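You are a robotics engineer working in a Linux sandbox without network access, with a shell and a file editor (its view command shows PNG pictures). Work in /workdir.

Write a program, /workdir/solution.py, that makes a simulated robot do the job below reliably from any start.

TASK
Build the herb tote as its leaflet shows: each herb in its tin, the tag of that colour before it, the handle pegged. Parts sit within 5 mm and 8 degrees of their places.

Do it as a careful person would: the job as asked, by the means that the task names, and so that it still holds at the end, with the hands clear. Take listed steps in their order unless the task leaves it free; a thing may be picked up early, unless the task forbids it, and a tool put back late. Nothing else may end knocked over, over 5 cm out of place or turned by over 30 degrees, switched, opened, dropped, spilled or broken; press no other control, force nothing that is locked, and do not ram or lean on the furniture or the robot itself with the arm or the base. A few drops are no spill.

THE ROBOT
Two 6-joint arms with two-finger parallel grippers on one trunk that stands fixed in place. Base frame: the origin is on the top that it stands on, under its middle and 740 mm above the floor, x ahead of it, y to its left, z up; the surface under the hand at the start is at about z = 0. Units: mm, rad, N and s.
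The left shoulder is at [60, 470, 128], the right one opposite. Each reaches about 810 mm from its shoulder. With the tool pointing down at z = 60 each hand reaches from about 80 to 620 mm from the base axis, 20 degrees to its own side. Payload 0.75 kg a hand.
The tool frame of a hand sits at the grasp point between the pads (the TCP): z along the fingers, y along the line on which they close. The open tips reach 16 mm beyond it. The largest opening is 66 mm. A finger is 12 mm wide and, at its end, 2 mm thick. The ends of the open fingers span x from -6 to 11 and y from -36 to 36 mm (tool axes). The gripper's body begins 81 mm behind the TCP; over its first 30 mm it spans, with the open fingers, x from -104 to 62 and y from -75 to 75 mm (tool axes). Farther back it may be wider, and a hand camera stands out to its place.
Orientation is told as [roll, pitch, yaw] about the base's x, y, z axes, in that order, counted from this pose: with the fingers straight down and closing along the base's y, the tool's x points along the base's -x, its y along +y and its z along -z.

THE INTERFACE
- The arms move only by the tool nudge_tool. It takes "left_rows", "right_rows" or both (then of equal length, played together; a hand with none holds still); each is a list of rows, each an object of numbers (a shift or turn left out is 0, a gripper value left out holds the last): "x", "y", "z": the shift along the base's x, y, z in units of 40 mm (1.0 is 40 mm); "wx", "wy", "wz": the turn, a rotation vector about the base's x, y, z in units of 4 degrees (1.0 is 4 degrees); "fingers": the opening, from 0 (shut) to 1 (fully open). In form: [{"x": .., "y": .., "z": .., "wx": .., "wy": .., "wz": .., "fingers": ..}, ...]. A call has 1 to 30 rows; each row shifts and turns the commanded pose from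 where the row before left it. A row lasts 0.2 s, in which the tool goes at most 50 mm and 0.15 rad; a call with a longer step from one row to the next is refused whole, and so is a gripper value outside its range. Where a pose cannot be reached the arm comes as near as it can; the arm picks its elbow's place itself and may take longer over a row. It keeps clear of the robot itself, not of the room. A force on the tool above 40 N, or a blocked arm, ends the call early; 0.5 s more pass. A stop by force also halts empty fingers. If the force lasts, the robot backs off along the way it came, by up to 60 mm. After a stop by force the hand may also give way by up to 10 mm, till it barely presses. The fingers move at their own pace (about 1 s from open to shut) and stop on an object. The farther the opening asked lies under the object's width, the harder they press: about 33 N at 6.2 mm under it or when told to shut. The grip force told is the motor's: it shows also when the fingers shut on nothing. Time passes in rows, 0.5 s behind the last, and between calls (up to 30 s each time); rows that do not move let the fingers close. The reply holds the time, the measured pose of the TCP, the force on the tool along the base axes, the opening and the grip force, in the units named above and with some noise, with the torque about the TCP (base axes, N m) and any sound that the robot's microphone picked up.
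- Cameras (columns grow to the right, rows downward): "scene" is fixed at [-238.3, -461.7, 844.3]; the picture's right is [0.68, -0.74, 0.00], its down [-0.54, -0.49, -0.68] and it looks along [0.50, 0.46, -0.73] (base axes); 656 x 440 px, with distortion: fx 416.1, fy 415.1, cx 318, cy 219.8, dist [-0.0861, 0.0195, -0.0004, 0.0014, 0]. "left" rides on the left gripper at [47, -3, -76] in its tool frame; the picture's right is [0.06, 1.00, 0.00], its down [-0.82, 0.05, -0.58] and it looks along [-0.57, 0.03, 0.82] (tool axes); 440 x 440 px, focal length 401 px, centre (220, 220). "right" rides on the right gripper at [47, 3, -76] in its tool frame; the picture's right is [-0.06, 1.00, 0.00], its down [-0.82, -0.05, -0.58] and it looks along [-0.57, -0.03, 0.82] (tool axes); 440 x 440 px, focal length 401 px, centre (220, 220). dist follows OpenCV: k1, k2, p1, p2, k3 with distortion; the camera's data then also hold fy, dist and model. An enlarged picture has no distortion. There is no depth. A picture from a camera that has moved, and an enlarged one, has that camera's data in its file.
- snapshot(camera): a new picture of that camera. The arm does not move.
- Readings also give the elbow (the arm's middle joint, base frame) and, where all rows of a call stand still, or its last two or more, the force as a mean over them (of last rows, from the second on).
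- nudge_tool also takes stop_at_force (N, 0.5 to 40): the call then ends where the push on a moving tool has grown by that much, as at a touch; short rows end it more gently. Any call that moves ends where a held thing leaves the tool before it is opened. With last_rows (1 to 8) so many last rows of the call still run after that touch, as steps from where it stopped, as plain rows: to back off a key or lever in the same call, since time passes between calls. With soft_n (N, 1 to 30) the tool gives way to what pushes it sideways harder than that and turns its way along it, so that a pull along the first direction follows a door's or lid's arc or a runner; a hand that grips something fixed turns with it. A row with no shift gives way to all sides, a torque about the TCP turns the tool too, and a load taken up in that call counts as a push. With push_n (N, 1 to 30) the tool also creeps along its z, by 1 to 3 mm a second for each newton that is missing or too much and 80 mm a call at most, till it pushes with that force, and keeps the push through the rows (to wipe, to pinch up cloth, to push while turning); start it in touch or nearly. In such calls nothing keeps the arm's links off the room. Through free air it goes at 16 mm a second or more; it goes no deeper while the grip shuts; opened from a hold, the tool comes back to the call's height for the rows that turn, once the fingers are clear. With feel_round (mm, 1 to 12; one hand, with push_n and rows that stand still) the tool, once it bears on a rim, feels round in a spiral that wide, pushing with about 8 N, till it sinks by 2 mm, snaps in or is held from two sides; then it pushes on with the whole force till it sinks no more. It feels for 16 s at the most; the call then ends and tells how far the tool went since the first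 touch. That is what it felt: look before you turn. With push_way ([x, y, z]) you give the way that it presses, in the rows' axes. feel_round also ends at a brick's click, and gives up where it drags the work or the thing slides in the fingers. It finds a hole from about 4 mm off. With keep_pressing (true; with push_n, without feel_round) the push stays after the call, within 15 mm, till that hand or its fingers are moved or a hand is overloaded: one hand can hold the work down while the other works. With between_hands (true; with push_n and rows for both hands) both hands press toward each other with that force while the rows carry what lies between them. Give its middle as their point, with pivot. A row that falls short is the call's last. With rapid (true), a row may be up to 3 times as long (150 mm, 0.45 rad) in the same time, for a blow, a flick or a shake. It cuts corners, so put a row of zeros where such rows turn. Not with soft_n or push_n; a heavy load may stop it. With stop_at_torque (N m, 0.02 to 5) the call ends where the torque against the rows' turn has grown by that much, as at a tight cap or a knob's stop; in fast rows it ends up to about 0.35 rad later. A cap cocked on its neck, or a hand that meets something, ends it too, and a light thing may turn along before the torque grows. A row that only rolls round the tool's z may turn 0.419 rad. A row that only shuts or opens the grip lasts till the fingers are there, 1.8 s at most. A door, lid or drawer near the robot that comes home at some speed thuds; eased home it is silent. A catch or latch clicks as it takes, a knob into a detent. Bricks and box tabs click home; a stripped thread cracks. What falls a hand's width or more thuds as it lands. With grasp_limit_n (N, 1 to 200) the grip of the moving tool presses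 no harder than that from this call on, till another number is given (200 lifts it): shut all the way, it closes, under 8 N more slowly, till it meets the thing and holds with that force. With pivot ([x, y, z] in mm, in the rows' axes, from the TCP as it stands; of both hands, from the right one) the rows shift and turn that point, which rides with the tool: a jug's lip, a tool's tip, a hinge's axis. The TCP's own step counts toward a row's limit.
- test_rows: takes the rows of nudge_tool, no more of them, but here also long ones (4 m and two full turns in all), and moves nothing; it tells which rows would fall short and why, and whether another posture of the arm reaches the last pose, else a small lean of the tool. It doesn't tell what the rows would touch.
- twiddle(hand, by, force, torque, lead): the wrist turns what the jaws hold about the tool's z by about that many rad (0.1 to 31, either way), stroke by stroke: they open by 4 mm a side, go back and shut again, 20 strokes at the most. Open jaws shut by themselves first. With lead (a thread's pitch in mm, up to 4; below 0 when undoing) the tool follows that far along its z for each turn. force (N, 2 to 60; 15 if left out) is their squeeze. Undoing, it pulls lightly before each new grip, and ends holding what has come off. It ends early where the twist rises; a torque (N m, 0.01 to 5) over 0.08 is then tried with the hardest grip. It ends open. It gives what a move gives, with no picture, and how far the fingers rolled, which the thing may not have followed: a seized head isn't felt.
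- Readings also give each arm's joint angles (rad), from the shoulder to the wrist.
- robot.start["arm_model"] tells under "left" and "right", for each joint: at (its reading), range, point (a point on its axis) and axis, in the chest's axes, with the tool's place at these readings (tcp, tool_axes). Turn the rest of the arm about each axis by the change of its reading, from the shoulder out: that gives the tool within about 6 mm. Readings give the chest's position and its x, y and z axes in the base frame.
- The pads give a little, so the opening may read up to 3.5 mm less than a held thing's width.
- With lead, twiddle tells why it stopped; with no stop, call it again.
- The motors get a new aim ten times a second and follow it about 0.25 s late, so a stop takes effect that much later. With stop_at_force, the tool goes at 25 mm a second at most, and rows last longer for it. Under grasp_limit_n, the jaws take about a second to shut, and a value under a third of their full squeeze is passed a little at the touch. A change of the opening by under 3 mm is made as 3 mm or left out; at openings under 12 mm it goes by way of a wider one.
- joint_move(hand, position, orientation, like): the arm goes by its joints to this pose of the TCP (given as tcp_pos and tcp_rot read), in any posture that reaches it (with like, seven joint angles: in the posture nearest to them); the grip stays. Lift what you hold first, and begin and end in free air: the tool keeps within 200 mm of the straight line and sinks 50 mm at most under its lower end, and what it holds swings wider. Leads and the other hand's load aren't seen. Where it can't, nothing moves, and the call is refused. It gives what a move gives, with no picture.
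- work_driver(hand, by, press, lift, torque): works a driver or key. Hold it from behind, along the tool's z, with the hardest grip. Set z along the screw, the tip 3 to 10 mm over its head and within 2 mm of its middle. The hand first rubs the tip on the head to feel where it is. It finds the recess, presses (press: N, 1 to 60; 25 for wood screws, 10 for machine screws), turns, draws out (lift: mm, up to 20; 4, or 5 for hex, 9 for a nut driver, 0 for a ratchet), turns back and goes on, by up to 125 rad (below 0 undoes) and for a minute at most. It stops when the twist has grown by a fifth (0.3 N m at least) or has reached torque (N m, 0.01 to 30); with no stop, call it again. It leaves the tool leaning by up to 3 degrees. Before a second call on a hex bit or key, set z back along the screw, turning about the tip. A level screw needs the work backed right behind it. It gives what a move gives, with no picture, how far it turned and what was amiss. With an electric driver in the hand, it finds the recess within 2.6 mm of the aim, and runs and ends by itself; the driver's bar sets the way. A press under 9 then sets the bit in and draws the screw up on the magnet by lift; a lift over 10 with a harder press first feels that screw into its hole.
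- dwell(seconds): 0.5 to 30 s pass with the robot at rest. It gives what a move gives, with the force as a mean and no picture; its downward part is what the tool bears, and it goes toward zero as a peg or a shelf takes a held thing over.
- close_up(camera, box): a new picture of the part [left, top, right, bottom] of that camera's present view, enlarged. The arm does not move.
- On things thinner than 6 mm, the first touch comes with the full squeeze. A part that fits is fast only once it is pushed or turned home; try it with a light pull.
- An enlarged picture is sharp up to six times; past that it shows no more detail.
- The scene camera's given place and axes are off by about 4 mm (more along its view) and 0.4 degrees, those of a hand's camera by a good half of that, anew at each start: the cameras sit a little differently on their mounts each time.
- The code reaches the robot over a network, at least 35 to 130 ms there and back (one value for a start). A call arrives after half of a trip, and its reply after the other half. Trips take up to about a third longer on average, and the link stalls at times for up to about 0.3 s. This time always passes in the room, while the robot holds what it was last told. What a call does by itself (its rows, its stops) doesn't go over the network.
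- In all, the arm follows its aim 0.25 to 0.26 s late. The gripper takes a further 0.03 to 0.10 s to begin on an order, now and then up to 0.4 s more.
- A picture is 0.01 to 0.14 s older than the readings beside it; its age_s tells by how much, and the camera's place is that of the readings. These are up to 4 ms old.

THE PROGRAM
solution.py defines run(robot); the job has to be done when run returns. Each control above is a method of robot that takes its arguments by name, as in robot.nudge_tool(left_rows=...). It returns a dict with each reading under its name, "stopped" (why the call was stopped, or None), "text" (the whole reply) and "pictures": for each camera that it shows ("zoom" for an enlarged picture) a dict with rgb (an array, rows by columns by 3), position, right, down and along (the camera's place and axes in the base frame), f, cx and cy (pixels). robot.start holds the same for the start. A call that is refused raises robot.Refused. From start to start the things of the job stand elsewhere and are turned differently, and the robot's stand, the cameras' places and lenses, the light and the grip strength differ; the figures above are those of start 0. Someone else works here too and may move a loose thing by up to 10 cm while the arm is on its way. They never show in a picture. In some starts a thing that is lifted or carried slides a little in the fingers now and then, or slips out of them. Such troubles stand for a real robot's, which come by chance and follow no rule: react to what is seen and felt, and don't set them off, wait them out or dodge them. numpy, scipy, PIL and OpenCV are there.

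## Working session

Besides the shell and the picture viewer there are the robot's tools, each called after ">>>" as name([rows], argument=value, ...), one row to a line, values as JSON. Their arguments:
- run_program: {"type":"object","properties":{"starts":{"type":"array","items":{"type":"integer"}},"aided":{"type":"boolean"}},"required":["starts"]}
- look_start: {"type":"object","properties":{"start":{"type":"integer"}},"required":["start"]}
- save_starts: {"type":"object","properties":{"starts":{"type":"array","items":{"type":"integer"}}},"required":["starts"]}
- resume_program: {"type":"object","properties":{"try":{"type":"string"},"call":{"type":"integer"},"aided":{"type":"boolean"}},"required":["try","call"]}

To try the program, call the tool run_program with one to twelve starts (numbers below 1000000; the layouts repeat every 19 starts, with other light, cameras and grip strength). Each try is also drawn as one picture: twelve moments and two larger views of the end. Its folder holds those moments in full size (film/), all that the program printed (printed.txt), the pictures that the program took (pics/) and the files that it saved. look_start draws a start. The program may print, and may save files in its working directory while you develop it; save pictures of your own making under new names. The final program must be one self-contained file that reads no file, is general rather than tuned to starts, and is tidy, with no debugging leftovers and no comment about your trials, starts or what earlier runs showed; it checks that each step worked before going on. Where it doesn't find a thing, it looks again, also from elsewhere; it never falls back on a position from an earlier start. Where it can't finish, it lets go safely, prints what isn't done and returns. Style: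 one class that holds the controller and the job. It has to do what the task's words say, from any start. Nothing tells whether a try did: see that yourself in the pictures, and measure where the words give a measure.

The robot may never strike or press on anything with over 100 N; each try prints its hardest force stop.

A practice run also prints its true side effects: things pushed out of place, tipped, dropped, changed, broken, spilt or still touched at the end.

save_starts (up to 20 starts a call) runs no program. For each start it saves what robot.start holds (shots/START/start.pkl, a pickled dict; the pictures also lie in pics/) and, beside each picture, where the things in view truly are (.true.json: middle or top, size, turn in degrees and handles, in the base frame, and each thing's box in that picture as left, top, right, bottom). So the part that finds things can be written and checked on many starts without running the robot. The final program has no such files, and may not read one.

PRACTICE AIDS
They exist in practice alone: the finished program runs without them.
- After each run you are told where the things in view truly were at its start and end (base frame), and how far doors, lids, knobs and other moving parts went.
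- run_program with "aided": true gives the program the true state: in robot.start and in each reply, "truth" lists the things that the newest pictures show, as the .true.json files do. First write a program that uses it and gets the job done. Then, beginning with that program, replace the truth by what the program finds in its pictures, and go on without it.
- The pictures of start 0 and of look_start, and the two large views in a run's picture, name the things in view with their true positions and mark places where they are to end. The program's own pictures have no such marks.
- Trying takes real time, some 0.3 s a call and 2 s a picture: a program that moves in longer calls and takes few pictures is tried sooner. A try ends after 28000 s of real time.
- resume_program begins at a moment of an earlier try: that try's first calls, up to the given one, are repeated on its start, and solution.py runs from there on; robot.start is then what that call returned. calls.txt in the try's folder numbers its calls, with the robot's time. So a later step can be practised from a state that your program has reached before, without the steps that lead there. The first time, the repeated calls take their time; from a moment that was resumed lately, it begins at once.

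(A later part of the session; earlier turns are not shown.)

```bash
cd /workdir; cat src/25_world.py src/30_camera.py src/50_plan.py
```

```text
    # ---------------------------------------------------------------- the world as solids

    def arm_solids(self, hand, q=None, opening=None):
        frames = self.links(hand, self.joints(hand) if q is None else q)
        return ([(hand, frames[link], solid) for link, solid in ARM_SOLIDS if link < 5]
                + hand_solids(frames[5], self.width[hand] if opening is None else opening))

    @staticmethod
    def fixed_solids():
        return ([("trunk", np.eye(4), solid) for solid in TRUNK]
                + [("foot", pose(SHOULDER[hand] * [1, 1, 0]), solid) for hand in HANDS for solid in FOOT])

    def part_solids(self, without=()):
        return [(name, self.where(name), solid) for name, part in self.parts.items()
                if name not in without for solid in part.shape.solids]

    def where(self, name):
        for hand, hold in self.held.items():
            if hold.name == name:
                return self.tool(hand) @ hold.grip
        return self.parts[name].pose

    def obstacles(self, hand, without=(), other_arm=True):
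        """All that this arm has to keep clear of, apart from what it holds."""
        without = list(without) + ([self.held[hand].name] if hand in self.held else [])
        room = [("room", np.eye(4), solid) for solid in [TABLE] + self.room]
        return gather(self.part_solids(without) + self.fixed_solids() + room
                      + (self.arm_solids(OTHER[hand]) if other_arm else []))

    def load(self, hand):
        hold = self.held.get(hand)
        return apply(hold.grip, self.parts[hold.name].shape.dots) if hold else None

    def clearance(self, hand, q, world, balls, enough=25.0):
        """The least gap of the arm, at each set of joint angles, to the world and to itself."""
        frames = self.links(hand, np.atleast_2d(q))
        near = apply(frames[5], balls[:, :3])
        arm = [(apply(frames[link], part[:, :3]), part[:, 3] + 4) for link, part in ARM_BALLS[2:] if link < 5]
        points = np.concatenate([near] + [at for at, _ in arm], 1)
        gap = gaps(world, points, np.concatenate([balls[:, 3]] + [radius for _, radius in arm]), enough)
        for link, length, radius in ((1, 300, 42), (2, 235, 30)):
            local = apply(inverse(frames[link]), near)
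            local[..., 2] -= np.clip(local[..., 2], 0, length)
            gap = np.minimum(gap, (np.linalg.norm(local, axis=-1) - balls[:, 3]).min(1) - radius + 15)
        return gap

    def route(self, hand, goal, start=None, world=None, balls=None, margin=18.0):
        """Joint waypoints to a goal through free air, or None."""
        start = self.joints(hand) if start is None else start
        world = self.obstacles(hand) if world is None else world
        balls = hand_balls(self.width[hand], self.load(hand)) if balls is None else balls
        reach = SWING + 0.6 * max(0.0, np.linalg.norm(balls[:, :3], axis=1).max() - 150)
        ends = np.array([start, goal])
        at_ends = self.clearance(hand, ends, world, balls)

        def free(a, b):
            q = np.linspace(a, b, int(np.abs(b - a) @ reach / 16) + 3)[1:-1]
            needed = np.minimum(margin, (at_ends - 1 + 0.1 * np.abs(q[:, None] - ends) @ reach).min(1))
            return all((self.clearance(hand, q[k::4], world, balls) > needed[k::4]).all()
                       for k in (2, 0, 1, 3) if len(q) > k)

        if free(start, goal):
            return [goal]
        nodes, tools = ends, self.tool(hand, ends)
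        passed, blocked = set(), [(0, 1)]
        for spread in (0.5, 1.0, 1.0, 1.5, 1.5):
            shares = self.random.choice([0, 0, 0.2, 0.35, 0.5, 0.65, 0.8, 1, 1], (60, 1))
            between = start + shares * (goal - start)
            shaken = between + spread * (self.random.normal(size=(60, 6)) * [0.15, 0.25, 0.25, 0.4, 0.35, 0.5] - 0.4 * np.eye(6)[1])
            shifted = pose(spread * (self.random.normal(size=(60, 3)) * 70 + 90 * Z)) @ self.tool(hand, between)
            backs = [pose(rise * spread * Z) @ tools @ pose(-back * spread * Z) for rise, back in ((90, 0), (0, 90), (170, 0), (110, 90))]
            fresh = np.vstack([shaken, self.solve(hand, np.vstack(backs + [shifted]))])
            fresh = fresh[self.leeway(hand, fresh) > 0.02]
            nodes = np.vstack([nodes, fresh[self.clearance(hand, fresh, world, balls) > margin]])
            length = np.linalg.norm((nodes[:, None] - nodes) * reach, axis=-1)
            cost = 40 + length + length ** 2 / 700 * (spread > 0.5)
            for _ in range(60):
                cost[tuple(np.transpose(blocked))] = cost.T[tuple(np.transpose(blocked))] = np.inf
                before, chain = dijkstra(cost, indices=0, return_predecessors=True)[1], [1]
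                while chain[0] > 0:
                    chain.insert(0, before[chain[0]])
                if chain[0] < 0:
                    break
                for a, b in zip(chain, chain[1:]):
                    if (a, b) not in passed and not free(nodes[a], nodes[b]):
                        blocked.append((a, b))
                        break
                    passed.add((a, b))
                else:
                    return list(nodes[chain[1:]])
        return None

    def travel(self, hand, goal):
        """Goes to a set of joint angles through free air. Tells whether it got there."""
        path = self.route(hand, goal)
        return path is not None and self.follow(hand, path)

    # ---------------------------------------------------------------- cameras

    @staticmethod
    def given_pose(picture):
        axes = np.array([picture["right"], picture["down"], picture["along"]], float).T
        return pose(picture["position"], Rotation.from_matrix(axes).as_matrix())

    def place_view(self, view):
        """Works out where the camera truly was."""
        view.tool = view.given
        if view.camera in HANDS:
            view.tool = self.tool(view.camera, self.motors(view.camera, view.told[view.camera]) + self.offset[view.camera])
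        view.pose = view.tool @ self.mount[view.camera]

    def look(self, camera, window=None):
        """A picture without distortion: all that the camera sees, or an enlarged window of it."""
        height, width = self.lens[camera]["rgb"].shape[:2]
        window = [0, 0, width, height] if window is None else [int(round(edge)) for edge in window]
        picture = self.call("close_up", camera=camera, box=window)["pictures"]["zoom"]
        if camera in HANDS:
            self.told[camera] = self.given_pose(picture) @ inverse(self.given_mount[camera])
            self.read[camera] = self.motors(camera, self.told[camera])
        return self.view_of(camera, picture)

    def view_of(self, camera, picture):
        """A picture's lens, with the camera and the arms as they stand now."""
        view = Record(camera=camera, rgb=np.ascontiguousarray(picture["rgb"], np.uint8), focal=picture["f"],
                      size=np.array(picture["rgb"].shape[1::-1]), centre=np.array([picture["cx"], picture["cy"]]) - 0.5,
                      given=self.given_pose(picture), told=dict(self.told), width=dict(self.width))
        self.place_view(view)
        return view

    def look_at(self, camera, points, border=1.08):
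        """An enlarged picture round some points, or None where the camera can't have them in view."""
        whole = self.view_of(camera, self.lens[camera])
        pixels, size = self.project(whole, points), whole.size
        if ((pixels > 0) & (pixels < size)).all(1).mean() < 0.1:
            return None
        low, high = np.clip(pixels.min(0), 0, size), np.clip(pixels.max(0), 0, size)
        half = size / 2 * np.clip(((high - low) / size).max() * border, 1 / 6, 1)
        middle = np.clip((low + high) / 2, half, size - half)
        return self.look(camera, np.r_[middle - half, middle + half])

    @staticmethod
    def project(view, points):
        local = (points - view.pose[:3, 3]) @ view.pose[:3, :3]
        return local[..., :2] / np.maximum(local[..., 2:], 1.0) * view.focal + view.centre

    @staticmethod
    def rays(view, pixels):
        return np.c_[(pixels - view.centre) / view.focal, np.ones(len(pixels))] @ view.pose[:3, :3].T

    def aiming(self, hand, eyes, targets, rolls):
        """Joint angles that put the hand's camera at the eyes, facing the targets."""
        along = unit(np.asarray(targets, float) - eyes)
        outward = unit((eyes - SHOULDER[hand]) * [1, 1, 0])
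        right = unit(np.cross(-outward - Z, along))
        axes = np.stack([right, np.cross(along, right), along], -1) @ about(Z, rolls)
        return self.solve(hand, pose(eyes, axes) @ inverse(self.mount[hand]))

    def vantages(self, hand, target, near, far, count=5000):
        """Free postures in which the hand's camera faces a spot."""
        ways = unit(self.random.normal(size=(count, 3)))
        ways[:, 2] = np.abs(ways[:, 2])
        eyes = target + ways * self.random.uniform(near, far, (count, 1))
        q = self.aiming(hand, eyes, target, self.random.uniform(-np.pi, np.pi, count))
        q = q[(self.leeway(hand, q) > 0.1) & (q[:, 4] > 0.55) & (np.abs(q[:, 0] + 0.3 * SIDE[hand]) < 1.6)][:160]
        return q[self.clearance(hand, q, self.obstacles(hand), hand_balls(FULL_OPENING), 36) > 35] if len(q) else q


    # ---------------------------------------------------------------- planning

    def seat(self, name):
        """The pose in which a part belongs, as its base stands now."""
        place = PLACES[name]
        frames = [self.where(base) @ pose(place.feature) for base in place.base]
        if len(frames) == 2:
            along = unit(frames[1][:3, 3] - frames[0][:3, 3])
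            across = unit(np.cross(Z, along))
            frames = [pose((frames[0][:3, 3] + frames[1][:3, 3]) / 2, np.c_[along, across, np.cross(along, across)])]
        return frames[0] @ pose(place.at)

    def goal(self, name):
        """The poses in which a part may end, and the ways there as moves of those poses."""
        place, seat = PLACES[name], self.seat(name)
        ways = [Record(moves=seat @ way.moves @ inverse(seat), cost=way.cost) for way in place.ways]
        return Record(seats=seat @ place.turns, ways=ways)

    def strain(self, hand, q):
        """How awkward postures are: stretched, folded, straight at the wrist or near a limit."""
        leeway = self.leeway(hand, q)
        excess = np.stack([1.0 - q[..., 2], q[..., 2] - 2.3, 0.7 - q[..., 4], 0.6 - 2 * leeway]) / 0.3
        return np.where(leeway > 0.07, (np.maximum(excess, 0) ** 2).sum(0), np.inf)

    def effort(self, hand, world, stops, widths):
        """What it costs to pass through stops, each given as tool poses and the fingers' play about the part."""
        postures = [self.solve(hand, tools) for tools, _ in stops]
        cost, least = np.max([self.strain(hand, q) for q in postures], 0), np.full(len(widths), 14.0)
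        for q, (_, play) in zip(postures, stops):
            for width in np.unique(widths):
                rows = np.flatnonzero(np.isfinite(cost) & (widths == width) & (least > 1))
                if len(rows):
                    balls = hand_balls(min(width + play, FULL_OPENING))
                    least[rows] = np.minimum(least[rows], self.clearance(hand, q[rows], world, balls, 14))
        return np.where(least > 1, cost + 32 / np.maximum(least, 1) ** 2, np.inf)

    def pickings(self, hand, name, grasps):
        """For each grasp: the cost of picking the part up that way, and the play to open the fingers by."""
        world, tools = self.obstacles(hand, [name], other_arm=False), self.where(name) @ grasps.tool
        costs = []
        for play in PLAYS:
            stops = [(tools @ pose(-back * Z), play) for back in (0, 18, STANDOFF)] + [(pose(LIFT * Z) @ tools, 0)]
            costs.append(self.effort(hand, world, stops, grasps.width) + 128 / play ** 2)
        return np.min(costs, 0) + grasps.cost, np.array(PLAYS)[np.argmin(costs, 0)]

    def placings(self, hand, name, grasps, goal):
        """For each grasp: the cost of setting the part in its place, with the numbers of the best way and seat."""
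        world, count = self.obstacles(hand, [name], other_arm=False), len(grasps.tool)
        tools, widths = (goal.seats[:, None] @ grasps.tool).reshape(-1, 4, 4), np.tile(grasps.width, len(goal.seats))
        keys = (tools.reshape(-1, 16) @ np.cos(np.arange(16)) + widths).round(4)
        _, first, back = np.unique(keys, return_index=True, return_inverse=True)
        costs = []
        for way in goal.ways:
            stops = [(way.moves[-1] @ tools[first] @ pose(-away * Z), RELEASE) for away in (0, 18, RETREAT)]
            stops += [(move @ tools[first], 0) for move in way.moves[:-1]]
            costs.append(self.effort(hand, world, stops, widths[first])[back] + way.cost)
        costs = np.reshape(costs, (-1, count))
        return costs.min(0) + grasps.cost, np.divmod(costs.argmin(0), len(goal.seats))

    def crowding(self, grasp, others):
        """What it costs a second hand to take each of some grasps while the first holds, and then leaves, the part."""
        solids = [entry for back in (0, 20, RETREAT)
                  for entry in hand_solids(grasp.tool @ pose(-back * Z), grasp.width + RELEASE)]
        world, least = gather(solids), np.full(len(others.tool), 14.0)
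        for back in (0, 12, 30, STANDOFF):
            rows = np.flatnonzero(least > 2.5)
            least[rows] = np.minimum(least[rows], hand_gaps(world, others.tool[rows] @ pose(-back * Z),
                                                            others.width[rows] + PLAYS[0], 14))
        return np.where(least > 2.5, 70 / np.maximum(least, 1) ** 2, np.inf)

    def meeting(self, name, giver, given, taken):
        """The cost and the part's pose of the best handover between two grasps, high over the table."""
        taker, count, model = OTHER[giver], 1500, self.parts[name].shape
        turns = Rotation.random(count, random_state=2).as_matrix()
        if len(model.outline) and model.size[0] > 30:
            turns = spin(self.random.normal(size=(count, 3)) * (0.25, 0.25, 0)) @ about(Z, np.arange(count))
        middle = (given.tool[:3, 3] + taken.tool[:3, 3]) / 2
        frames = pose(self.random.uniform((200, -110, 270), (420, 110, 430), (count, 3)), turns) @ pose(-middle)
        stops = [(hand, frames @ grasp.tool @ pose(-back * Z)) for hand, grasp in ((giver, given), (taker, taken))
                 for back in (0, STANDOFF)]
        postures = [self.solve(hand, tools) for hand, tools in stops]
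        cost = sum(self.strain(hand, q) for (hand, _), q in zip(stops, postures)) / 2
        cost += 6 * np.linalg.norm(((model.middle - middle) @ turns.transpose(0, 2, 1))[:, :2], axis=1) / 100
        world = self.obstacles(giver, [name], other_arm=False)
        for k in np.argsort(cost)[:25]:
            if not np.isfinite(cost[k]):
                break
            load = apply(inverse(given.tool), model.dots)
            links = gather(self.arm_solids(giver, postures[0][k])[:7] + self.arm_solids(giver, postures[1][k])[:7])
            taking = np.array([postures[2][k], postures[3][k]])
            if min(self.clearance(giver, postures[0][k], world, hand_balls(given.width, load)).min(),
                   self.clearance(taker, taking, world, hand_balls(FULL_OPENING)).min(),
                   self.clearance(taker, taking, links, hand_balls(FULL_OPENING)).min()) > 20:
                return cost[k], frames[k]
        return np.inf, None

    def best_few(self, costs, count):
        """The cheapest rows, with chance deciding between much alike ones."""
        rows = np.argsort(costs + 0.7 * self.random.random(len(costs)))[:count]
        return rows[np.isfinite(costs[rows])]

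    def plan(self, name, goal):
        """The cheapest chain of (hand, grasp) that takes a part from where it is to its goal, or None."""
        grasps, holder = grasps_of(kind_of(name)), self.holder_of(name)
        ends = {hand: self.placings(hand, name, grasps, goal)[0] for hand in HANDS}
        chains = []
        for hand in [holder] if holder else HANDS:
            if holder:
                firsts, costs = self.present_grasp(hand), np.zeros(1)
                last = self.placings(hand, name, firsts, goal)[0]
            else:
                firsts, last = Record(**vars(grasps)), ends[hand] - grasps.cost
                costs, firsts.play = self.pickings(hand, name, grasps)
            k = np.argmin(costs + last)
            chains.append(Record(cost=costs[k] + last[k], steps=[(hand, chosen_rows(firsts, k))], done=True))
            chains += [Record(cost=costs[k], steps=[(hand, chosen_rows(firsts, k))], done=False)
                       for k in self.best_few(costs, 8)]
        best = min((chain for chain in chains if chain.done), key=lambda chain: chain.cost)
        chains = [chain for chain in chains if not chain.done]
        for _ in range(2):
            finished, onward = [], []
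            for chain in sorted(chains, key=lambda chain: chain.cost)[:24]:
                taker = OTHER[chain.steps[-1][0]]
                if chain.cost + HANDOVER + min(ends[hand].min() for hand in HANDS) >= best.cost:
                    break
                rows = np.r_[self.best_few(ends[taker], 90), self.best_few(0.15 * grasps.cost, 70)]
                crowding = chain.cost + HANDOVER + self.crowding(chain.steps[-1][1], chosen_rows(grasps, rows))
                for group, costs in ((finished, crowding + ends[taker][rows]), (onward, crowding + grasps.cost[rows])):
                    group += [Record(cost=costs[k], steps=chain.steps + [(taker, chosen_rows(grasps, rows[k]))])
                              for k in self.best_few(costs, 4)]
            for chain in sorted(finished, key=lambda chain: chain.cost)[:20]:
                for (giver, given), (_, taken) in zip(chain.steps, chain.steps[1:]):
                    chain.cost += self.meeting(name, giver, given, taken)[0] if chain.cost < best.cost else 0
                best = chain if chain.cost < best.cost else best
            chains = onward
        return best if np.isfinite(best.cost) else None

    def holder_of(self, name):
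        return next((hand for hand, hold in self.held.items() if hold.name == name), None)

    def present_grasp(self, hand):
        hold = self.held[hand]
        return Record(tool=inverse(hold.grip)[None], width=np.array([hold.width]), cost=np.zeros(1))
```

```bash
cd /workdir; cat src/55_track.py src/60_handle.py src/70_job.py
```

```text
    # ---------------------------------------------------------------- keeping track of the parts

    def glance(self, points):
        """Pictures of some points by all the cameras that face them as they stand."""
        return [view for view in (self.look_at(camera, points) for camera in self.mount) if view]

    def visit(self, hand, q, points):
        """The picture, if any, that an empty hand gets of some points from a posture."""
        if not self.travel(hand, q):
            return []
        if self.width[hand] < FULL_OPENING - 3:
            self.set_fingers(hand, FULL_OPENING)
        return [view for view in [self.look_at(hand, points)] if view]

    def free_hands(self, spot):
        return sorted((hand for hand in HANDS if hand not in self.held), key=lambda hand: -SIDE[hand] * spot[1])

    def surroundings(self, name, spots):
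        corners = apply(self.where(name), self.parts[name].shape.corners)
        corners = corners[np.linalg.norm(corners - spots[:, None], axis=-1).min(0) < 240]
        return np.vstack([corners] + [spot + box(*[(-40, 40)] * 3) for spot in spots])

    def insight(self, view, names, worlds, spots):
        """How firmly a view fixes a part, or the first against the others, at each spot: inverse covariances."""
        firm = []
        for name, world in zip(names, worlds):
            points, _, across = self.edges_seen(self.parts[name].shape, self.where(name), view, world)
            weight = 1 / (1 + ((points - spots[:, None]) ** 2).sum(-1) / 45 ** 2)
            firm.append(np.einsum("sn,na,nb->sab", weight, across, across) + 1e-3 * np.eye(3))
        doubt = np.linalg.inv(firm[0]) + (np.linalg.inv(sum(firm[1:])) if firm[1:] else 0)
        return np.linalg.inv(doubt + 0.3 ** 2 * np.eye(3))

    def observe(self, names, spots, error, loose=0 * Z):
        """Pictures from as many places as it takes to measure a part, or one against others, with so small an error."""
        region, squash = self.surroundings(names[0], spots), np.eye(3) - 0.7 * np.outer(loose, loose)
        centre, near = (region.min(0) + region.max(0)) / 2, np.clip(1.15 * np.linalg.norm(np.ptp(region, axis=0)), 180, 400)

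        def doubt(known):
            return np.sqrt(np.linalg.eigvalsh(squash @ np.linalg.inv(known) @ squash)[:, -1].mean())

        def gain(view):
            return self.insight(view, names, [self.blockers(view, [name]) for name in names], spots)

        views = self.glance(region)
        known = sum(map(gain, views), np.tile(np.eye(3) / 9, (len(spots), 1, 1)))
        for hand in self.free_hands(centre):
            if doubt(known) < error:
                break
            postures, lens = self.vantages(hand, centre, near, near + 170)[:36], self.view_of(hand, self.lens[hand])
            worlds = [self.obstacles(hand, [name]) for name in names]
            gains = [self.insight(Record(**{**vars(lens), "pose": eye}), names, worlds, spots)
                     for eye in self.tool(hand, postures) @ self.mount[hand]]
            for _ in range(min(3, len(gains))):
                costs = [doubt(known + more) for more in gains] + 3e-5 * np.abs(postures - self.joints(hand)) @ SWING
                best = np.argmin(costs)
                if doubt(known) < error or doubt(known + gains[best]) > 0.95 * doubt(known):
                    break
                gains[best] = 0
                for view in self.visit(hand, postures[best], region):
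                    views.append(view)
                    known = known + gain(view)
            if len(self.held) < 1 and doubt(known) > 2 * error:
                self.rest(hand)
            else:
                break
        return views

    def tracked(self, name, leeway=1.0):
        """A part as a body to be fitted, with the doubt that goes with how it is held or rests."""
        hand, size = self.holder_of(name), self.parts[name].shape.size.max()
        if hand:
            body = self.body(name, self.where(name), 2 * leeway, min(0.1, 5 / size + 0.01) * leeway)
            body.pivot = apply(self.tool(hand), 10 * Z)
        else:
            tilt = 2.5 / size if name != "floor" else 0.003
            body = self.body(name, self.where(name), 1.5 * leeway, np.array([tilt, tilt, 2.5 / size]) * leeway)
        return body

    def note(self, name, frame, without=()):
        """Takes a measured pose for true. What is built moves with the floor."""
        hand = self.holder_of(name)
        if hand:
            self.held[hand].grip = inverse(self.tool(hand)) @ frame
        if name == "floor":
            for other in set(self.built) - set(without):
                self.parts[other].pose = frame @ inverse(self.where(name)) @ self.parts[other].pose
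        self.parts[name].pose = frame

    def measure(self, names, views, leeway=1.0):
        """Updates the poses of parts from pictures. Tells whether these bear out the first part."""
        for wider in (1, 2.5):
            bodies = [self.tracked(name, leeway * wider) for name in names]
            self.fit(bodies, views)
            good = [body for body in bodies if body.support > 0.42 and body.seen > 12]
            if len(good) == sum(body.seen > 12 for body in bodies):
                break
        for body in good:
            self.note(body.name, body.pose, [body.name for body in good])
        return any(body is bodies[0] for body in good)

    def look_round(self, centre, radius, count):
        """Pictures of a patch of the table, from sides as unlike as can be."""
        region, near = centre + box((-radius, radius), (-radius, radius), (-20, 20)), np.clip(2.6 * radius, 180, 400)
        views, ways = [view for view in [self.look_at("scene", region)] if view], [-Z]
        for hand in self.free_hands(centre):
            if len(ways) <= count:
                self.rest(OTHER[hand])
                postures, world = self.vantages(hand, centre, near, near + 110), self.obstacles(hand)
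                eyes = (self.tool(hand, postures) @ self.mount[hand])[:, :3, 3]
                clear = [not hidden(world, eye, centre[None] + 45 * unit(eye - centre))[0] for eye in eyes]
                sides = unit(eyes - centre)
                fitness = np.where(clear & (sides[:, 2] > 0.4), 0.5 * sides[:, 2], -9) if len(eyes) else np.zeros(0)
                while len(ways) <= count and (fitness > 0).any():
                    best = np.argmax(fitness + np.linalg.norm(sides[:, None] - ways, axis=-1).min(1))
                    fitness[best], fresh = -9, self.visit(hand, postures[best], region)
                    views, ways = views + fresh, ways + [sides[best]] * len(fresh)
        return views

    def find(self, name, views, centre=None, radius=0):
        """Searches pictures for a part, round a spot or all over the table. Tells whether it is there."""
        area = (TABLE_LOW, TABLE_HIGH) if centre is None else (centre[:2] - radius, centre[:2] + radius)
        body = self.search(name, views, area)
        if body is None or body.support < 0.46 or body.merit < 0.04:
            return False
        self.parts.setdefault(name, Record(shape=body.model, pose=body.pose))
        self.note(name, body.pose)
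        return True

    def middle(self, name):
        return apply(self.where(name), self.parts[name].shape.middle)

    def locate(self, name):
        """Makes sure where a loose part lies now, and searches ever wider if it is gone."""
        if name in self.parts:
            centre = self.middle(name)
            if name.endswith("tag"):
                if self.find(name, self.look_round(centre, 40, 4), centre, 20):
                    return
            elif self.measure([name], self.observe([name], centre[None], 0.45)):
                return
            self.parts.pop(name)
            if self.find(name, self.look_round(centre, 130 + SHAPES[kind_of(name)].size[0] / 4, 6), centre, 140):
                return self.locate(name) if name.endswith("tag") else None
        require(self.find(name, self.table_pictures(40)), "it was not found")

    # ---------------------------------------------------------------- taking, passing and placing

    def approach(self, hand, tool):
        """Travels to a tool pose, with the other hand out of the way."""
        self.rest(OTHER[hand])
        goal = self.solve(hand, tool)
        require(any(self.travel(hand, goal) for _ in range(3)), "no free way was found")

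    def grasp(self, name, hand, grasp):
        """Shuts a hand on a part, steering by its own camera."""
        def tool_at(back):
            return self.where(name) @ grasp.tool @ pose(-back * Z)

        opening, tips = min(grasp.width + getattr(grasp, "play", PLAYS[0]), FULL_OPENING), 12 * Z[None]
        if opening < self.width[hand]:
            self.set_fingers(hand, opening)
        self.approach(hand, tool_at(STANDOFF))
        if abs(opening - self.width[hand]) > 2:
            self.set_fingers(hand, opening)
        for back in (STANDOFF, 20):
            if back < STANDOFF:
                self.glide(hand, tool_at(back))
            self.settle(hand, tool_at(back), tips, 1.5 if back < STANDOFF else 4, 3)
            views = [view for view in [self.look(hand)] if view]
            body = self.tracked(name)
            self.fit([body], views)
            require(body.support > 0.35 or body.seen < 25, "it has moved")
            if body.support > 0.45 and body.seen > 12:
                self.note(name, body.pose)
        self.settle(hand, tool_at(20), tips, 0.8, 4, tool_at(0)[:3, 2])
        self.glide(hand, tool_at(0), 10)
        self.settle(hand, tool_at(0), tips, 1.0, 4, 0 * Z)
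        self.set_fingers(hand, 0, grasp_limit_n=GRIP.get(kind_of(name).split()[-1], 200))
        if abs(self.width[hand] + 1.5 - grasp.width) > min(5, 0.5 * grasp.width + 0.5):
            self.let_go(hand, opening)
            require(False, "the fingers missed it")
        return Record(name=name, grip=inverse(self.tool(hand)) @ self.where(name), width=grasp.width, told=self.width[hand])

    def let_go(self, hand, opening=None):
        """Opens a hand and draws it back."""
        hold = self.held.get(hand)
        if hold:
            self.relax(hand)
            self.parts[hold.name].pose, opening = self.where(hold.name), hold.width + RELEASE
            del self.held[hand]
        self.set_fingers(hand, opening)
        self.glide(hand, self.tool(hand) @ pose(-RETREAT * Z))

    def check_hold(self, hand):
        hold = self.held[hand]
        if self.width[hand] < hold.told - min(6, 0.6 * hold.width):
            self.parts[hold.name].pose = self.where(hold.name)
            self.parts[hold.name].pose[2, 3] -= self.middle(hold.name)[2] - 20
            del self.held[hand]
            self.set_fingers(hand, hold.width + RELEASE)
            require(False, "it slipped out of the fingers")

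    def pick(self, name, hand, grasp):
        self.held[hand] = self.grasp(name, hand, grasp)
        if name in self.built:
            self.built.remove(name)
        self.glide(hand, pose(LIFT * Z) @ self.tool(hand))
        self.check_hold(hand)

    def hand_over(self, name, taker, grasp):
        giver = OTHER[taker]
        frame = self.meeting(name, giver, chosen_rows(self.present_grasp(giver), 0), grasp)[1]
        require(frame is not None, "the hands could not meet")
        self.approach(giver, frame @ inverse(self.held[giver].grip))
        self.check_hold(giver)
        require(self.measure([name], self.observe([name], self.middle(name)[None], 0.4), 1.5), "it was lost from sight")
        hold = self.grasp(name, taker, grasp)
        self.let_go(giver)
        self.held[taker] = hold
        self.check_hold(taker)

    def put(self, name, hand):
        """Carries a part to its place in the tote, fits it in and lets go."""
        place, hold = PLACES[name], self.held[hand]
        cost, (way, turn) = self.placings(hand, name, self.present_grasp(hand), self.goal(name))
        require(np.isfinite(cost[0]), "it sat badly in the fingers")
        way, hold.grip = place.ways[way[0]], hold.grip @ inverse(place.turns[turn[0]])
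        self.approach(hand, self.seat(name) @ way.moves[0] @ inverse(hold.grip))
        for stage in way.stages:
            require(any(self.insert(name, hand, stage) for _ in range(4)), "it would not go in")
        self.let_go(hand)
        self.parts[name].pose = pose(-way.stages[-1].end * Z) @ self.parts[name].pose
        self.built.append(name)

    def insert(self, name, hand, stage):
        """One try at a stage of a part's way: measures, aims at each opening and pushes. Tells whether it went in."""
        place, hold = PLACES[name], self.held[hand]
        names = list(dict.fromkeys((name, *place.base, "floor")))
        back = (self.seat(name) @ stage.start)[:3, :3] @ stage.back

        def tool_at(distance):
            return self.seat(name) @ stage.start @ pose(distance * stage.back) @ inverse(hold.grip)

        def spots():
            return apply(self.where(name), stage.spots)

        def still_to_go():
            return (apply(inverse(self.seat(name) @ stage.start), spots()) - stage.spots) @ stage.back

        def aim_at(distance, within):
            self.glide(hand, tool_at(distance))
            self.settle(hand, tool_at(distance), apply(hold.grip, stage.spots), within, 8, back)

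        def push_to(distance):
            for scrub in (0, 1.0, 1.8):
                while still_to_go().mean() > distance + 1 and self.advance(
                        hand, tool_at(max(still_to_go().mean() - 8, distance - 1)), back, scrub) > 2:
                    scrub = 0
                self.check_hold(hand)
                self.measure(names, self.glance(self.surroundings(name, spots())))
                if still_to_go().max() < distance + 3:
                    return True
            return False

        for _ in range(3):
            aim_at(stage.hover, 2.5)
            self.check_hold(hand)
            before = tool_at(stage.hover)
            views = self.observe(names[:len(place.base) + 1], spots(), 0.15 + 0.25 * place.play, back)
            require(self.measure(names, views), "it was lost from sight")
            if np.linalg.norm(step_between(before, tool_at(stage.hover)) * np.repeat([1, 60], 3)) < 6:
                break
        for mouth in stage.mouths:
            aim_at(mouth + 2.5, 0.5 * place.play)
            if not push_to(max(mouth - 7, stage.end)):
                return False
        return push_to(stage.end)

    def advance(self, hand, goal, back, scrub):
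        """Pushes toward a nearby tool pose, rubbing in circles so wide. Tells how far the tool got."""
        start, side = self.tool(hand), unit(np.cross(back, self.random.normal(size=3)))
        path = self.line(hand, start, goal, 3)
        if scrub:
            angles = np.linspace(0, 6 * np.pi, 25)
            aside = scrub * np.sin(angles / 6)[:, None] ** 0.5 * (about(back, angles) @ side)
            path = np.vstack([path, self.solve(hand, pose(aside) @ goal)])
        self.follow(hand, path, 5, learn=0)
        return (start - self.tool(hand))[:3, 3] @ back

    def carry(self, name, goal):
        """Picks a part up, unless it is held, and passes it on till a hand can take it to its goal. Gives that hand."""
        chain = self.plan(name, goal)
        require(chain, "no way to hold it was found")
        for number, (hand, grasp) in enumerate(chain.steps):
            if number:
                self.hand_over(name, hand, grasp)
            elif hand not in self.held:
                self.pick(name, hand, grasp)
        return hand

    # ---------------------------------------------------------------- the job

    def take_stock(self):
        """Calibrates on the leaflet, then finds the parts and what else stands on the table."""
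        self.rise()
        leaflet = self.leaflet_pictures()
        if not self.calibrate(leaflet):
            leaflet += self.leaflet_pictures()
            require(self.calibrate(leaflet), "the leaflet was not found")
        views = self.table_pictures()
        self.learn_light(leaflet, views)
        self.locate_floor(views)
        for name in SEARCH_ORDER:
            carried = {"stand": "board", "rack": "slat"}.get(name)
            spots = [self.middle(other) for other in self.parts if kind_of(other) == carried]
            self.find(name, views, np.mean(spots, 0) if spots else None, 50)
        self.room = [self.leaflet, self.wall] + OUTSKIRTS
        self.room += self.strangers(views)

    def locate_floor(self, views):
        require(self.find("floor", views), "the floor was not found")
        self.level(views)

    def misfit(self, name):
        """How far a part is from its place: the shift of its middle, and its turn."""
        model, seats = self.parts[name].shape, self.seat(name) @ PLACES[name].turns
        frame = self.where(name)
        turns = np.linalg.norm(step_between(seats, frame)[:, 3:], axis=1)
        turn = np.arccos(min(1, seats[0, :3, 2] @ frame[:3, 2])) if len(model.outline) else turns.min()
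        return np.linalg.norm(self.middle(name) - apply(seats[turns.argmin()], model.middle)), turn

    def is_home(self, name):
        names = list(dict.fromkeys((name, *PLACES[name].base, "floor")))
        views = self.observe(names[:len(PLACES[name].base) + 1], self.middle(name)[None], 0.5)
        shift, turn = self.misfit(name) if self.measure(names, views) else (np.inf, 0)
        return shift < 3.5 and turn < 0.09

    def install(self, name):
        if not self.holder_of(name):
            self.locate(name)
        self.put(name, self.carry(name, self.goal(name)))
        require(self.is_home(name), "it did not come to rest in its place")
```

```bash
cd /workdir; cat src/35_survey.py src/40_fit.py
```

```text
    # ---------------------------------------------------------------- first look and calibration

    def rest(self, hand):
        """Takes an empty hand out of the way."""
        if hand not in self.held and np.abs(self.joints(hand) - REST[hand]).max() > 0.1:
            self.travel(hand, REST[hand])

    def rise(self):
        """Brings both hands from their start to above all that may stand on the table."""
        for hand in HANDS:
            raised = self.joints(hand) + np.outer(np.arange(0.1, 0.7, 0.05), [0, -1, 0.1, 0, 0.4, 0])
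            high = self.tool(hand, raised)[:, 2, 3] > 335
            self.follow(hand, [raised[high.argmax() if high.any() else -1]])
        self.room = list(UNSEEN)
        for hand in HANDS:
            self.rest(hand)

    def table_pictures(self, scatter=0.0):
        """Pictures of the whole table: from above by both hands, and by the fixed camera in enlarged windows."""
        views = []
        for hand in HANDS:
            world, balls = self.obstacles(hand), hand_balls(FULL_OPENING)
            spots = SURVEY * [1, SIDE[hand], 1, 1, SIDE[hand]] + scatter * self.random.uniform(-1, 1, SURVEY.shape)
            for spot in spots:
                q = self.aiming(hand, spot[:3], np.r_[spot[3:], 0], np.radians(np.arange(-180, 180, 10)))
                q = q[(self.leeway(hand, q) > 0.03) & (self.clearance(hand, q, world, balls) > 15)]
                if len(q) and self.travel(hand, q[np.argmin(np.abs(q - self.joints(hand)) @ SWING)]):
                    views.append(self.look(hand))
            self.rest(hand)
        patch = box((-165, 165), (-125, 125), (0, 60))
        views += [self.look_at("scene", patch + (x, y, 0)) for x in (190, 520) for y in range(-400, 700, 250)]
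        return [view for view in views if view]

    def leaflet_pictures(self):
        views = []
        for hand in HANDS:
            for q in self.leaflet_postures(hand, self.obstacles(hand), hand_balls(FULL_OPENING)):
                if self.travel(hand, q):
                    views.append(self.look(hand, (45, 45, 395, 395)))
            self.rest(hand)
        return views + [view for view in [self.look_at("scene", LEAFLET_ZONE + box((-80, 80), (-260, 300), (-130, 130)))] if view]

    def leaflet_postures(self, hand, world, balls, count=10):
        """Postures, as unlike as can be, in which the hand's camera faces the leaflet."""
        eyes = self.random.uniform((100, -450, 280), (560, 500, 620), (9000, 3))
        away = np.linalg.norm(eyes - LEAFLET_ZONE, axis=1)
        eyes = eyes[(away > 330) & (away < 560) & (unit(eyes - LEAFLET_ZONE) @ LEAFLET_FACING > 0.68)]
        q = self.aiming(hand, eyes, LEAFLET_ZONE, self.random.uniform(-np.pi, np.pi, len(eyes)))
        q = q[(self.leeway(hand, q) > 0.08) & (q[:, 4] > 0.6) & (np.abs(q[:, 2] - 1.55) < 0.8)][:500]
        q = q[self.clearance(hand, q, world, balls) > 20]
        chosen = [q[0]]
        while len(chosen) <= count:
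            distance = np.linalg.norm((q[:, None] - chosen) * [1.5, 1.5, 1.2, 1, 1.2, 0.6], axis=-1)
            chosen.append(q[distance.min(1).argmax()])
        chosen, tour = chosen[1:], [self.joints(hand)]
        while chosen:
            tour.append(chosen.pop(np.argmin(np.abs(chosen - tour[-1]) @ SWING)))
        return tour[1:]

    def leaflet_matches(self, views):
        """Spots of the leaflet's print that show in two pictures: both pictures' numbers, both pixels."""
        sift, matcher, rows = cv2.SIFT_create(900), cv2.BFMatcher(), []
        found = [sift.detectAndCompute(cv2.cvtColor(view.rgb, cv2.COLOR_RGB2GRAY), None) for view in views]
        for a, b in itertools.combinations([k for k, (spots, _) in enumerate(found) if len(spots) > 30], 2):
            pixels = np.array([found[a][0][best.queryIdx].pt + found[b][0][best.trainIdx].pt
                               for best, second in matcher.knnMatch(found[a][1], found[b][1], k=2)
                               if best.distance < 0.75 * second.distance])
            if len(pixels) >= 25:
                agree = np.flatnonzero(cv2.findHomography(pixels[:, :2], pixels[:, 2:], cv2.RANSAC, 1.2)[1])
                if len(agree) >= 20:
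                    rows += [np.r_[a, b, pair - 0.25] for pair in pixels[self.random.permutation(agree)[:25]]]
        return np.array(rows).reshape(-1, 6)

    def calibrate(self, views):
        """Finds the joints' offsets, the cameras' mounts and the leaflet, from pictures of its flat print."""
        matches = self.leaflet_matches(views)
        if len(matches) < 500:
            return False
        first, second = matches[:, :2].T.astype(int)
        focal, centre = np.array([[view.focal] for view in views]), np.array([view.centre for view in views])
        sights = np.c_[(matches[:, 2:4] - centre[first]) / focal[first], np.ones(len(first))]
        on_hand = np.repeat([4.0, 0.004], 3)
        spread = np.r_[np.full(12, 0.03), on_hand, on_hand, 1.7 * on_hand, 200, 0.5, 0.5,
                       np.full(6, 5.0), np.full(3 * len(views), 0.002)]

        def misses(scaled):
            values = scaled * spread
            self.offset = dict(zip(HANDS, values[:12].reshape(2, 6)))
            self.shift = dict(zip(HANDS, values[33:39].reshape(2, 3)))
            for camera, step in zip(HANDS + ("scene",), values[12:30].reshape(3, 6)):
                self.mount[camera] = moved(self.given_mount[camera], step)
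            for view in views:
                self.place_view(view)
            frames = np.array([view.pose for view in views])
            eyes, axes = frames[:, :3, 3], spin(values[39:].reshape(-1, 3)) @ frames[:, :3, :3]
            facing = spin(np.r_[0, values[31:33]]) @ LEAFLET_FACING
            rays = np.einsum("nij,nj->ni", axes[first], sights)
            depth = ((LEAFLET_ZONE - eyes[first]) @ facing + values[30]) / (rays @ facing)
            spots = eyes[first] + rays * depth[:, None]
            local = np.einsum("nji,nj->ni", axes[second], spots - eyes[second])
            pixels = local[:, :2] / local[:, 2:] * focal[second] + centre[second]
            return np.r_[(pixels - matches[:, 4:]).ravel() / 0.8, scaled], spots, facing

        scaled = np.zeros(len(spread))
        for turn in range(7):
            miss = misses(scaled)[0]
            slope = np.array([misses(scaled + 1e-4 * along)[0] - miss for along in np.eye(len(scaled))]) / 1e-4
            slope[33:39, :2 * len(matches)] *= turn > 2
            weight = np.where(np.arange(len(miss)) < 2 * len(matches), 1 / (1 + (turn > 1) * miss ** 2 / 4), 1)
            scaled = scaled - np.linalg.solve((slope * weight) @ slope.T, slope @ (weight * miss))
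        miss, spots, facing = misses(scaled)
        across = unit(np.cross(Z, facing))
        up = np.cross(facing, across)
        foot = spots.mean(0) - up * spots[:, 2].mean() / up[2]
        foot += across * np.percentile((spots - foot) @ across, (0.3, 99.7)).mean()
        sheet = foot + box((-222, 222), (0, 303), (2,)) @ np.array([across, up, facing])
        self.leaflet = convex(np.vstack([sheet, sheet[1::2] * [1, 1, 0] - 60 * facing * [1, 1, 0]]))
        self.wall = convex(box((sheet[1::2, 0].mean() + 50, 1000), (-1200, 1200), (0, 1200)))
        for hand in HANDS:
            change = self.motors(hand, self.told[hand]) - self.read[hand]
            self.read[hand], self.aim[hand] = self.read[hand] + change, self.aim[hand] + change
        return np.median(np.abs(miss)) < 1

    def level(self, views):
        """Shifts each arm and the fixed camera so that all see the tote's floor at one place, flat on the table."""
        floor = self.parts["floor"]
        across = unit(floor.pose[:3, 1] * [1, 1, 0]) * np.sign(floor.pose[:2, 1] @ floor.pose[:2, 3])
        floor.pose = pose(floor.pose[:3, 3] * [1, 1, 0], np.c_[np.cross(across, Z), across, Z])
        for camera in self.mount:
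            own, body = [view for view in views if view.camera == camera], self.body("floor", floor.pose, 2.5, 0.005)
            self.fit([body], own)
            if body.support > 0.45 and body.seen > 100:
                change = floor.pose[:3, 3] - body.pose[:3, 3]
                if camera in HANDS:
                    self.shoulder[camera] = self.shoulder[camera] + change
                else:
                    self.mount[camera] = pose(change @ own[0].given[:3, :3]) @ self.mount[camera]
        for view in views:
            self.place_view(view)

    # ---------------------------------------------------------------- measuring parts by their edges

    def blockers(self, view, without=()):
        """All that may stand between a camera and what it looks at."""
        arms = [entry for hand in HANDS
                for entry in self.arm_solids(hand, self.motors(hand, view.told[hand]) + self.offset[hand],
                                             view.width[hand])]
        world = gather(arms + self.fixed_solids() + self.part_solids(without) + [("room", np.eye(4), self.leaflet)])
        world.planes[(world.planes @ np.r_[view.pose[:3, 3], 1]).max(1) < 12, :, 3] = 1e6
        return world

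    def tones(self, view):
        """The picture as logarithms of brightness and of two colour ratios."""
        if not hasattr(view, "tones"):
            view.tones = cv2.transform(np.log(view.rgb * self.gain[view.camera] + np.float32(12)),
                                       np.array([[0.25, 0.5, 0.25], [1, -1, 0], [0, -1, 1]]))
        return view.tones

    @staticmethod
    def edges_of(model, frame, eye):
        """Points on a part's edges and outline as seen from an eye, and the edges' directions."""
        local = apply(inverse(frame), eye)
        edges, (z, radius) = [model.edges], model.outline.T
        for side in (1, -1):
            angle = np.arctan2(local[1], local[0]) + side * np.arccos(np.minimum(radius / np.hypot(*local[:2]), 1))
            edges.append(np.c_[radius * np.cos(angle), radius * np.sin(angle), z, np.outer(np.ones(len(z)), Z)])
        edges = np.vstack(edges)
        return apply(frame, edges[:, :3]), edges[:, 3:] @ frame[:3, :3].T

    def edges_seen(self, model, frame, view, world):
        """The points on a part's edges that a view shows, with the directions along and across the edges."""
        eye = view.pose[:3, 3]
        points, along = self.edges_of(model, frame, eye)
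        pixels, sight = self.project(view, points), points - eye
        across = np.cross(unit(sight), along)
        seen = np.flatnonzero(((pixels > 3) & (pixels < view.size - 4)).all(1)
                              & (np.linalg.norm(across, axis=1) > 0.3) & (sight @ view.pose[:3, 2] > 40))
        if len(seen):
            seen = seen[~hidden(model.bulk, apply(inverse(frame), eye), apply(inverse(frame), points[seen]),
                                1.2 if len(model.outline) else 0.3)]
            seen = seen[~hidden(world, eye, points[seen], 0.3)]
        return points[seen], along[seen], unit(across[seen])

    def edge_marks(self, model, frame, view, world, reach):
        """For points on a part's edges: where across them, within reach, the picture changes, and how much."""
        points, along, across = self.edges_seen(model, frame, view, world)
        if len(points) < 4:
            return None
        sight = points - view.pose[:3, 3]
        grain = np.median(np.linalg.norm(sight, axis=1)) / view.focal
        step = max(reach / 24, 0.5 * grain)
        half = max(round(reach / step), 4) + 3
        offsets = np.arange(-half, half + 1) * step
        picture = cv2.GaussianBlur(self.tones(view), (0, 0), max(0.6, 0.8 * step / grain))
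        spots = self.project(view, points[:, None, None] + offsets[:, None, None] * across[:, None, None]
                             + np.array([[-1.2], [0], [1.2]]) * along[:, None, None]).astype(np.float32)
        profile = cv2.remap(picture, spots.reshape(len(points), -1, 2), None, cv2.INTER_LINEAR,
                            borderMode=cv2.BORDER_REPLICATE).reshape(len(points), -1, 3, 3).mean(2)
        change = np.linalg.norm((profile[:, 4:] - profile[:, :-4]) * (1, 1.3, 1.3), axis=-1)
        before, here, after = change[:, :-2], change[:, 1:-1], change[:, 2:]
        strength = np.where((here > before) & (here >= after), here ** 2 / (here ** 2 + 0.06 ** 2), 0)
        strength *= np.sqrt(here / (here + 0.15))
        places = offsets[3:-3] + step * (after - before) / np.maximum(2 * (2 * here - before - after), 1e-6)
        best = np.argsort(-strength, axis=1)[:, :6]
        return Record(points=points, across=across, grain=np.full(len(points), grain),
                      places=np.take_along_axis(places, best, 1), strength=np.take_along_axis(strength, best, 1),
                      turns=np.cross(sight, across) @ view.pose[:3, :2])

    @staticmethod
    def mark_fit(marks, shifts, blur):
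        """How well each of an edge point's marks agrees with that point shifted across its edge."""
        width = np.hypot(blur, 0.8 * marks.grain)[:, None]
        return marks.strength * np.exp(-0.5 * ((marks.places - shifts[..., None]) / width) ** 2)

    def best_shift(self, marks, slopes, reach, caution=0.004):
        """Tries many poses, given in units of their doubt, for the one that meets the most edges."""
        chosen = self.random.permutation(len(slopes))[:500]
        marks, slopes = chosen_rows(marks, chosen), slopes[chosen]
        grid = np.linspace(-1.5 * reach, 1.5 * reach, 121)
        tries = self.random.normal(size=(2000, slopes.shape[1])) * np.linspace(0, 1.3, 2000)[:, None]
        scale = np.sqrt((slopes ** 2).mean(0)) + 1e-6
        for blur in np.geomspace(max(reach / 7, 0.7), 0.7, 4):
            table = self.mark_fit(marks, grid[:, None], blur).max(-1)
            table[[0, -1]] = table.mean(0)
            cells = np.clip((tries @ slopes.T - grid[0]) / (grid[1] - grid[0]) + 0.5, 0, 120).astype(np.int16)
            score = table[cells, np.arange(len(slopes))].mean(1) - caution * (tries ** 2).sum(1)
            leaders = tries[np.argsort(-score)[:30]]
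            shake = self.random.normal(size=(900, len(scale))) * np.minimum(0.45 * blur / scale, 0.5)
            tries = np.vstack([leaders, np.tile(leaders, (30, 1)) + shake])
        return leaders[0]

    def fit(self, bodies, views, worlds=None):
        """Fits the poses of parts to the edges in pictures, and notes how well these bear each one out.

        A body has a model, a pose, a name, and its doubt: a pivot and a 6 x 6 matrix of likely steps about it.
        """
        worlds = worlds or [[self.blockers(view, [body.name]) for view in views] for body in bodies]
        count, views = 6 * len(bodies), [Record(**{**vars(view), "tones": self.tones(view)}) for view in views]
        starts, eyes = [body.pose for body in bodies], [view.pose for view in views]
        values, mixed = np.zeros(count + 2 * len(views)), len({view.camera for view in views}) > 1
        wobble = [np.hypot(AIM_DOUBT, mixed * 1.2 / np.linalg.norm(eye[:3, 3] - bodies[0].pivot)) for eye in eyes]
        for stage in range(3):
            found, slopes, owner = [], [], []
            for b, body in enumerate(bodies):
                sweep = np.linalg.norm(body.doubt[:3]) + np.linalg.norm(body.doubt[3:]) * 0.3 * body.model.size.max()
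                reach = np.clip(1.5 * sweep, 4, 25) if stage == 0 else 4.0 - stage
                own = []
                for v, view in enumerate(views):
                    marks = self.edge_marks(body.model, body.pose, view, worlds[b][v], reach)
                    if marks:
                        marks.slopes = np.zeros((len(marks.points), len(values)))
                        marks.slopes[:, 6 * b:6 * b + 6] = np.c_[
                            marks.across, np.cross(marks.points - body.pivot, marks.across)] @ body.doubt
                        marks.slopes[:, count + 2 * v:count + 2 * v + 2] = -wobble[v] * marks.turns
                        marks.view = np.full(len(marks.points), v)
                        own.append(marks)
                body.support, body.seen = 0.0, 0
                if own:
                    own = joined(own)
                    own.body = np.full(len(own.points), b)
                    if stage == 0:
                        values[6 * b:6 * b + 6] = self.best_shift(own, own.slopes[:, 6 * b:6 * b + 6], reach)
                    found.append(own)
            if not found:
                return
            marks, origin = joined(found), values * (stage > 0)
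            for v in np.unique(marks.view) if stage == 0 and mixed and len(views) < 15 else ():
                own = chosen_rows(marks, marks.view == v)
                own.places = own.places - (own.slopes @ values)[:, None]
                values[count + 2 * v:][:2] = self.best_shift(own, own.slopes[:, count + 2 * v:][:, :2], 4.0, 0.02)
            for blur in ((1.2, 0.9), (0.9, 0.7, 0.5, 0.5), (0.5, 0.4, 0.4))[stage]:
                agreement = self.mark_fit(marks, marks.slopes @ (values - origin), blur)
                wanted = np.take_along_axis(marks.places, agreement.argmax(1)[:, None], 1)[:, 0]
                weighted = marks.slopes.T * agreement.max(1) / (0.7 ** 2 + (2 * marks.grain) ** 2)
                certainty = weighted @ marks.slopes + np.eye(len(values))
                values = np.linalg.solve(certainty, weighted @ (wanted + marks.slopes @ origin))
            for b, body in enumerate(bodies):
                body.pose = moved(pose(body.pivot), body.doubt @ values[6 * b:6 * b + 6]) @ pose(-body.pivot) @ starts[b]
            for v, view in enumerate(views):
                view.pose = eyes[v] @ pose(rotation=spin(np.r_[wobble[v] * values[count + 2 * v:][:2], 0]))
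        agreement = self.mark_fit(marks, marks.slopes @ (values - origin), 0.5).max(1)
        for b, body in enumerate(bodies):
            if (marks.body == b).any():
                body.support, body.seen = agreement[marks.body == b].mean(), (marks.body == b).sum()
        return Record(marks=marks, views=views, agreement=agreement, covariance=np.linalg.inv(certainty))
```

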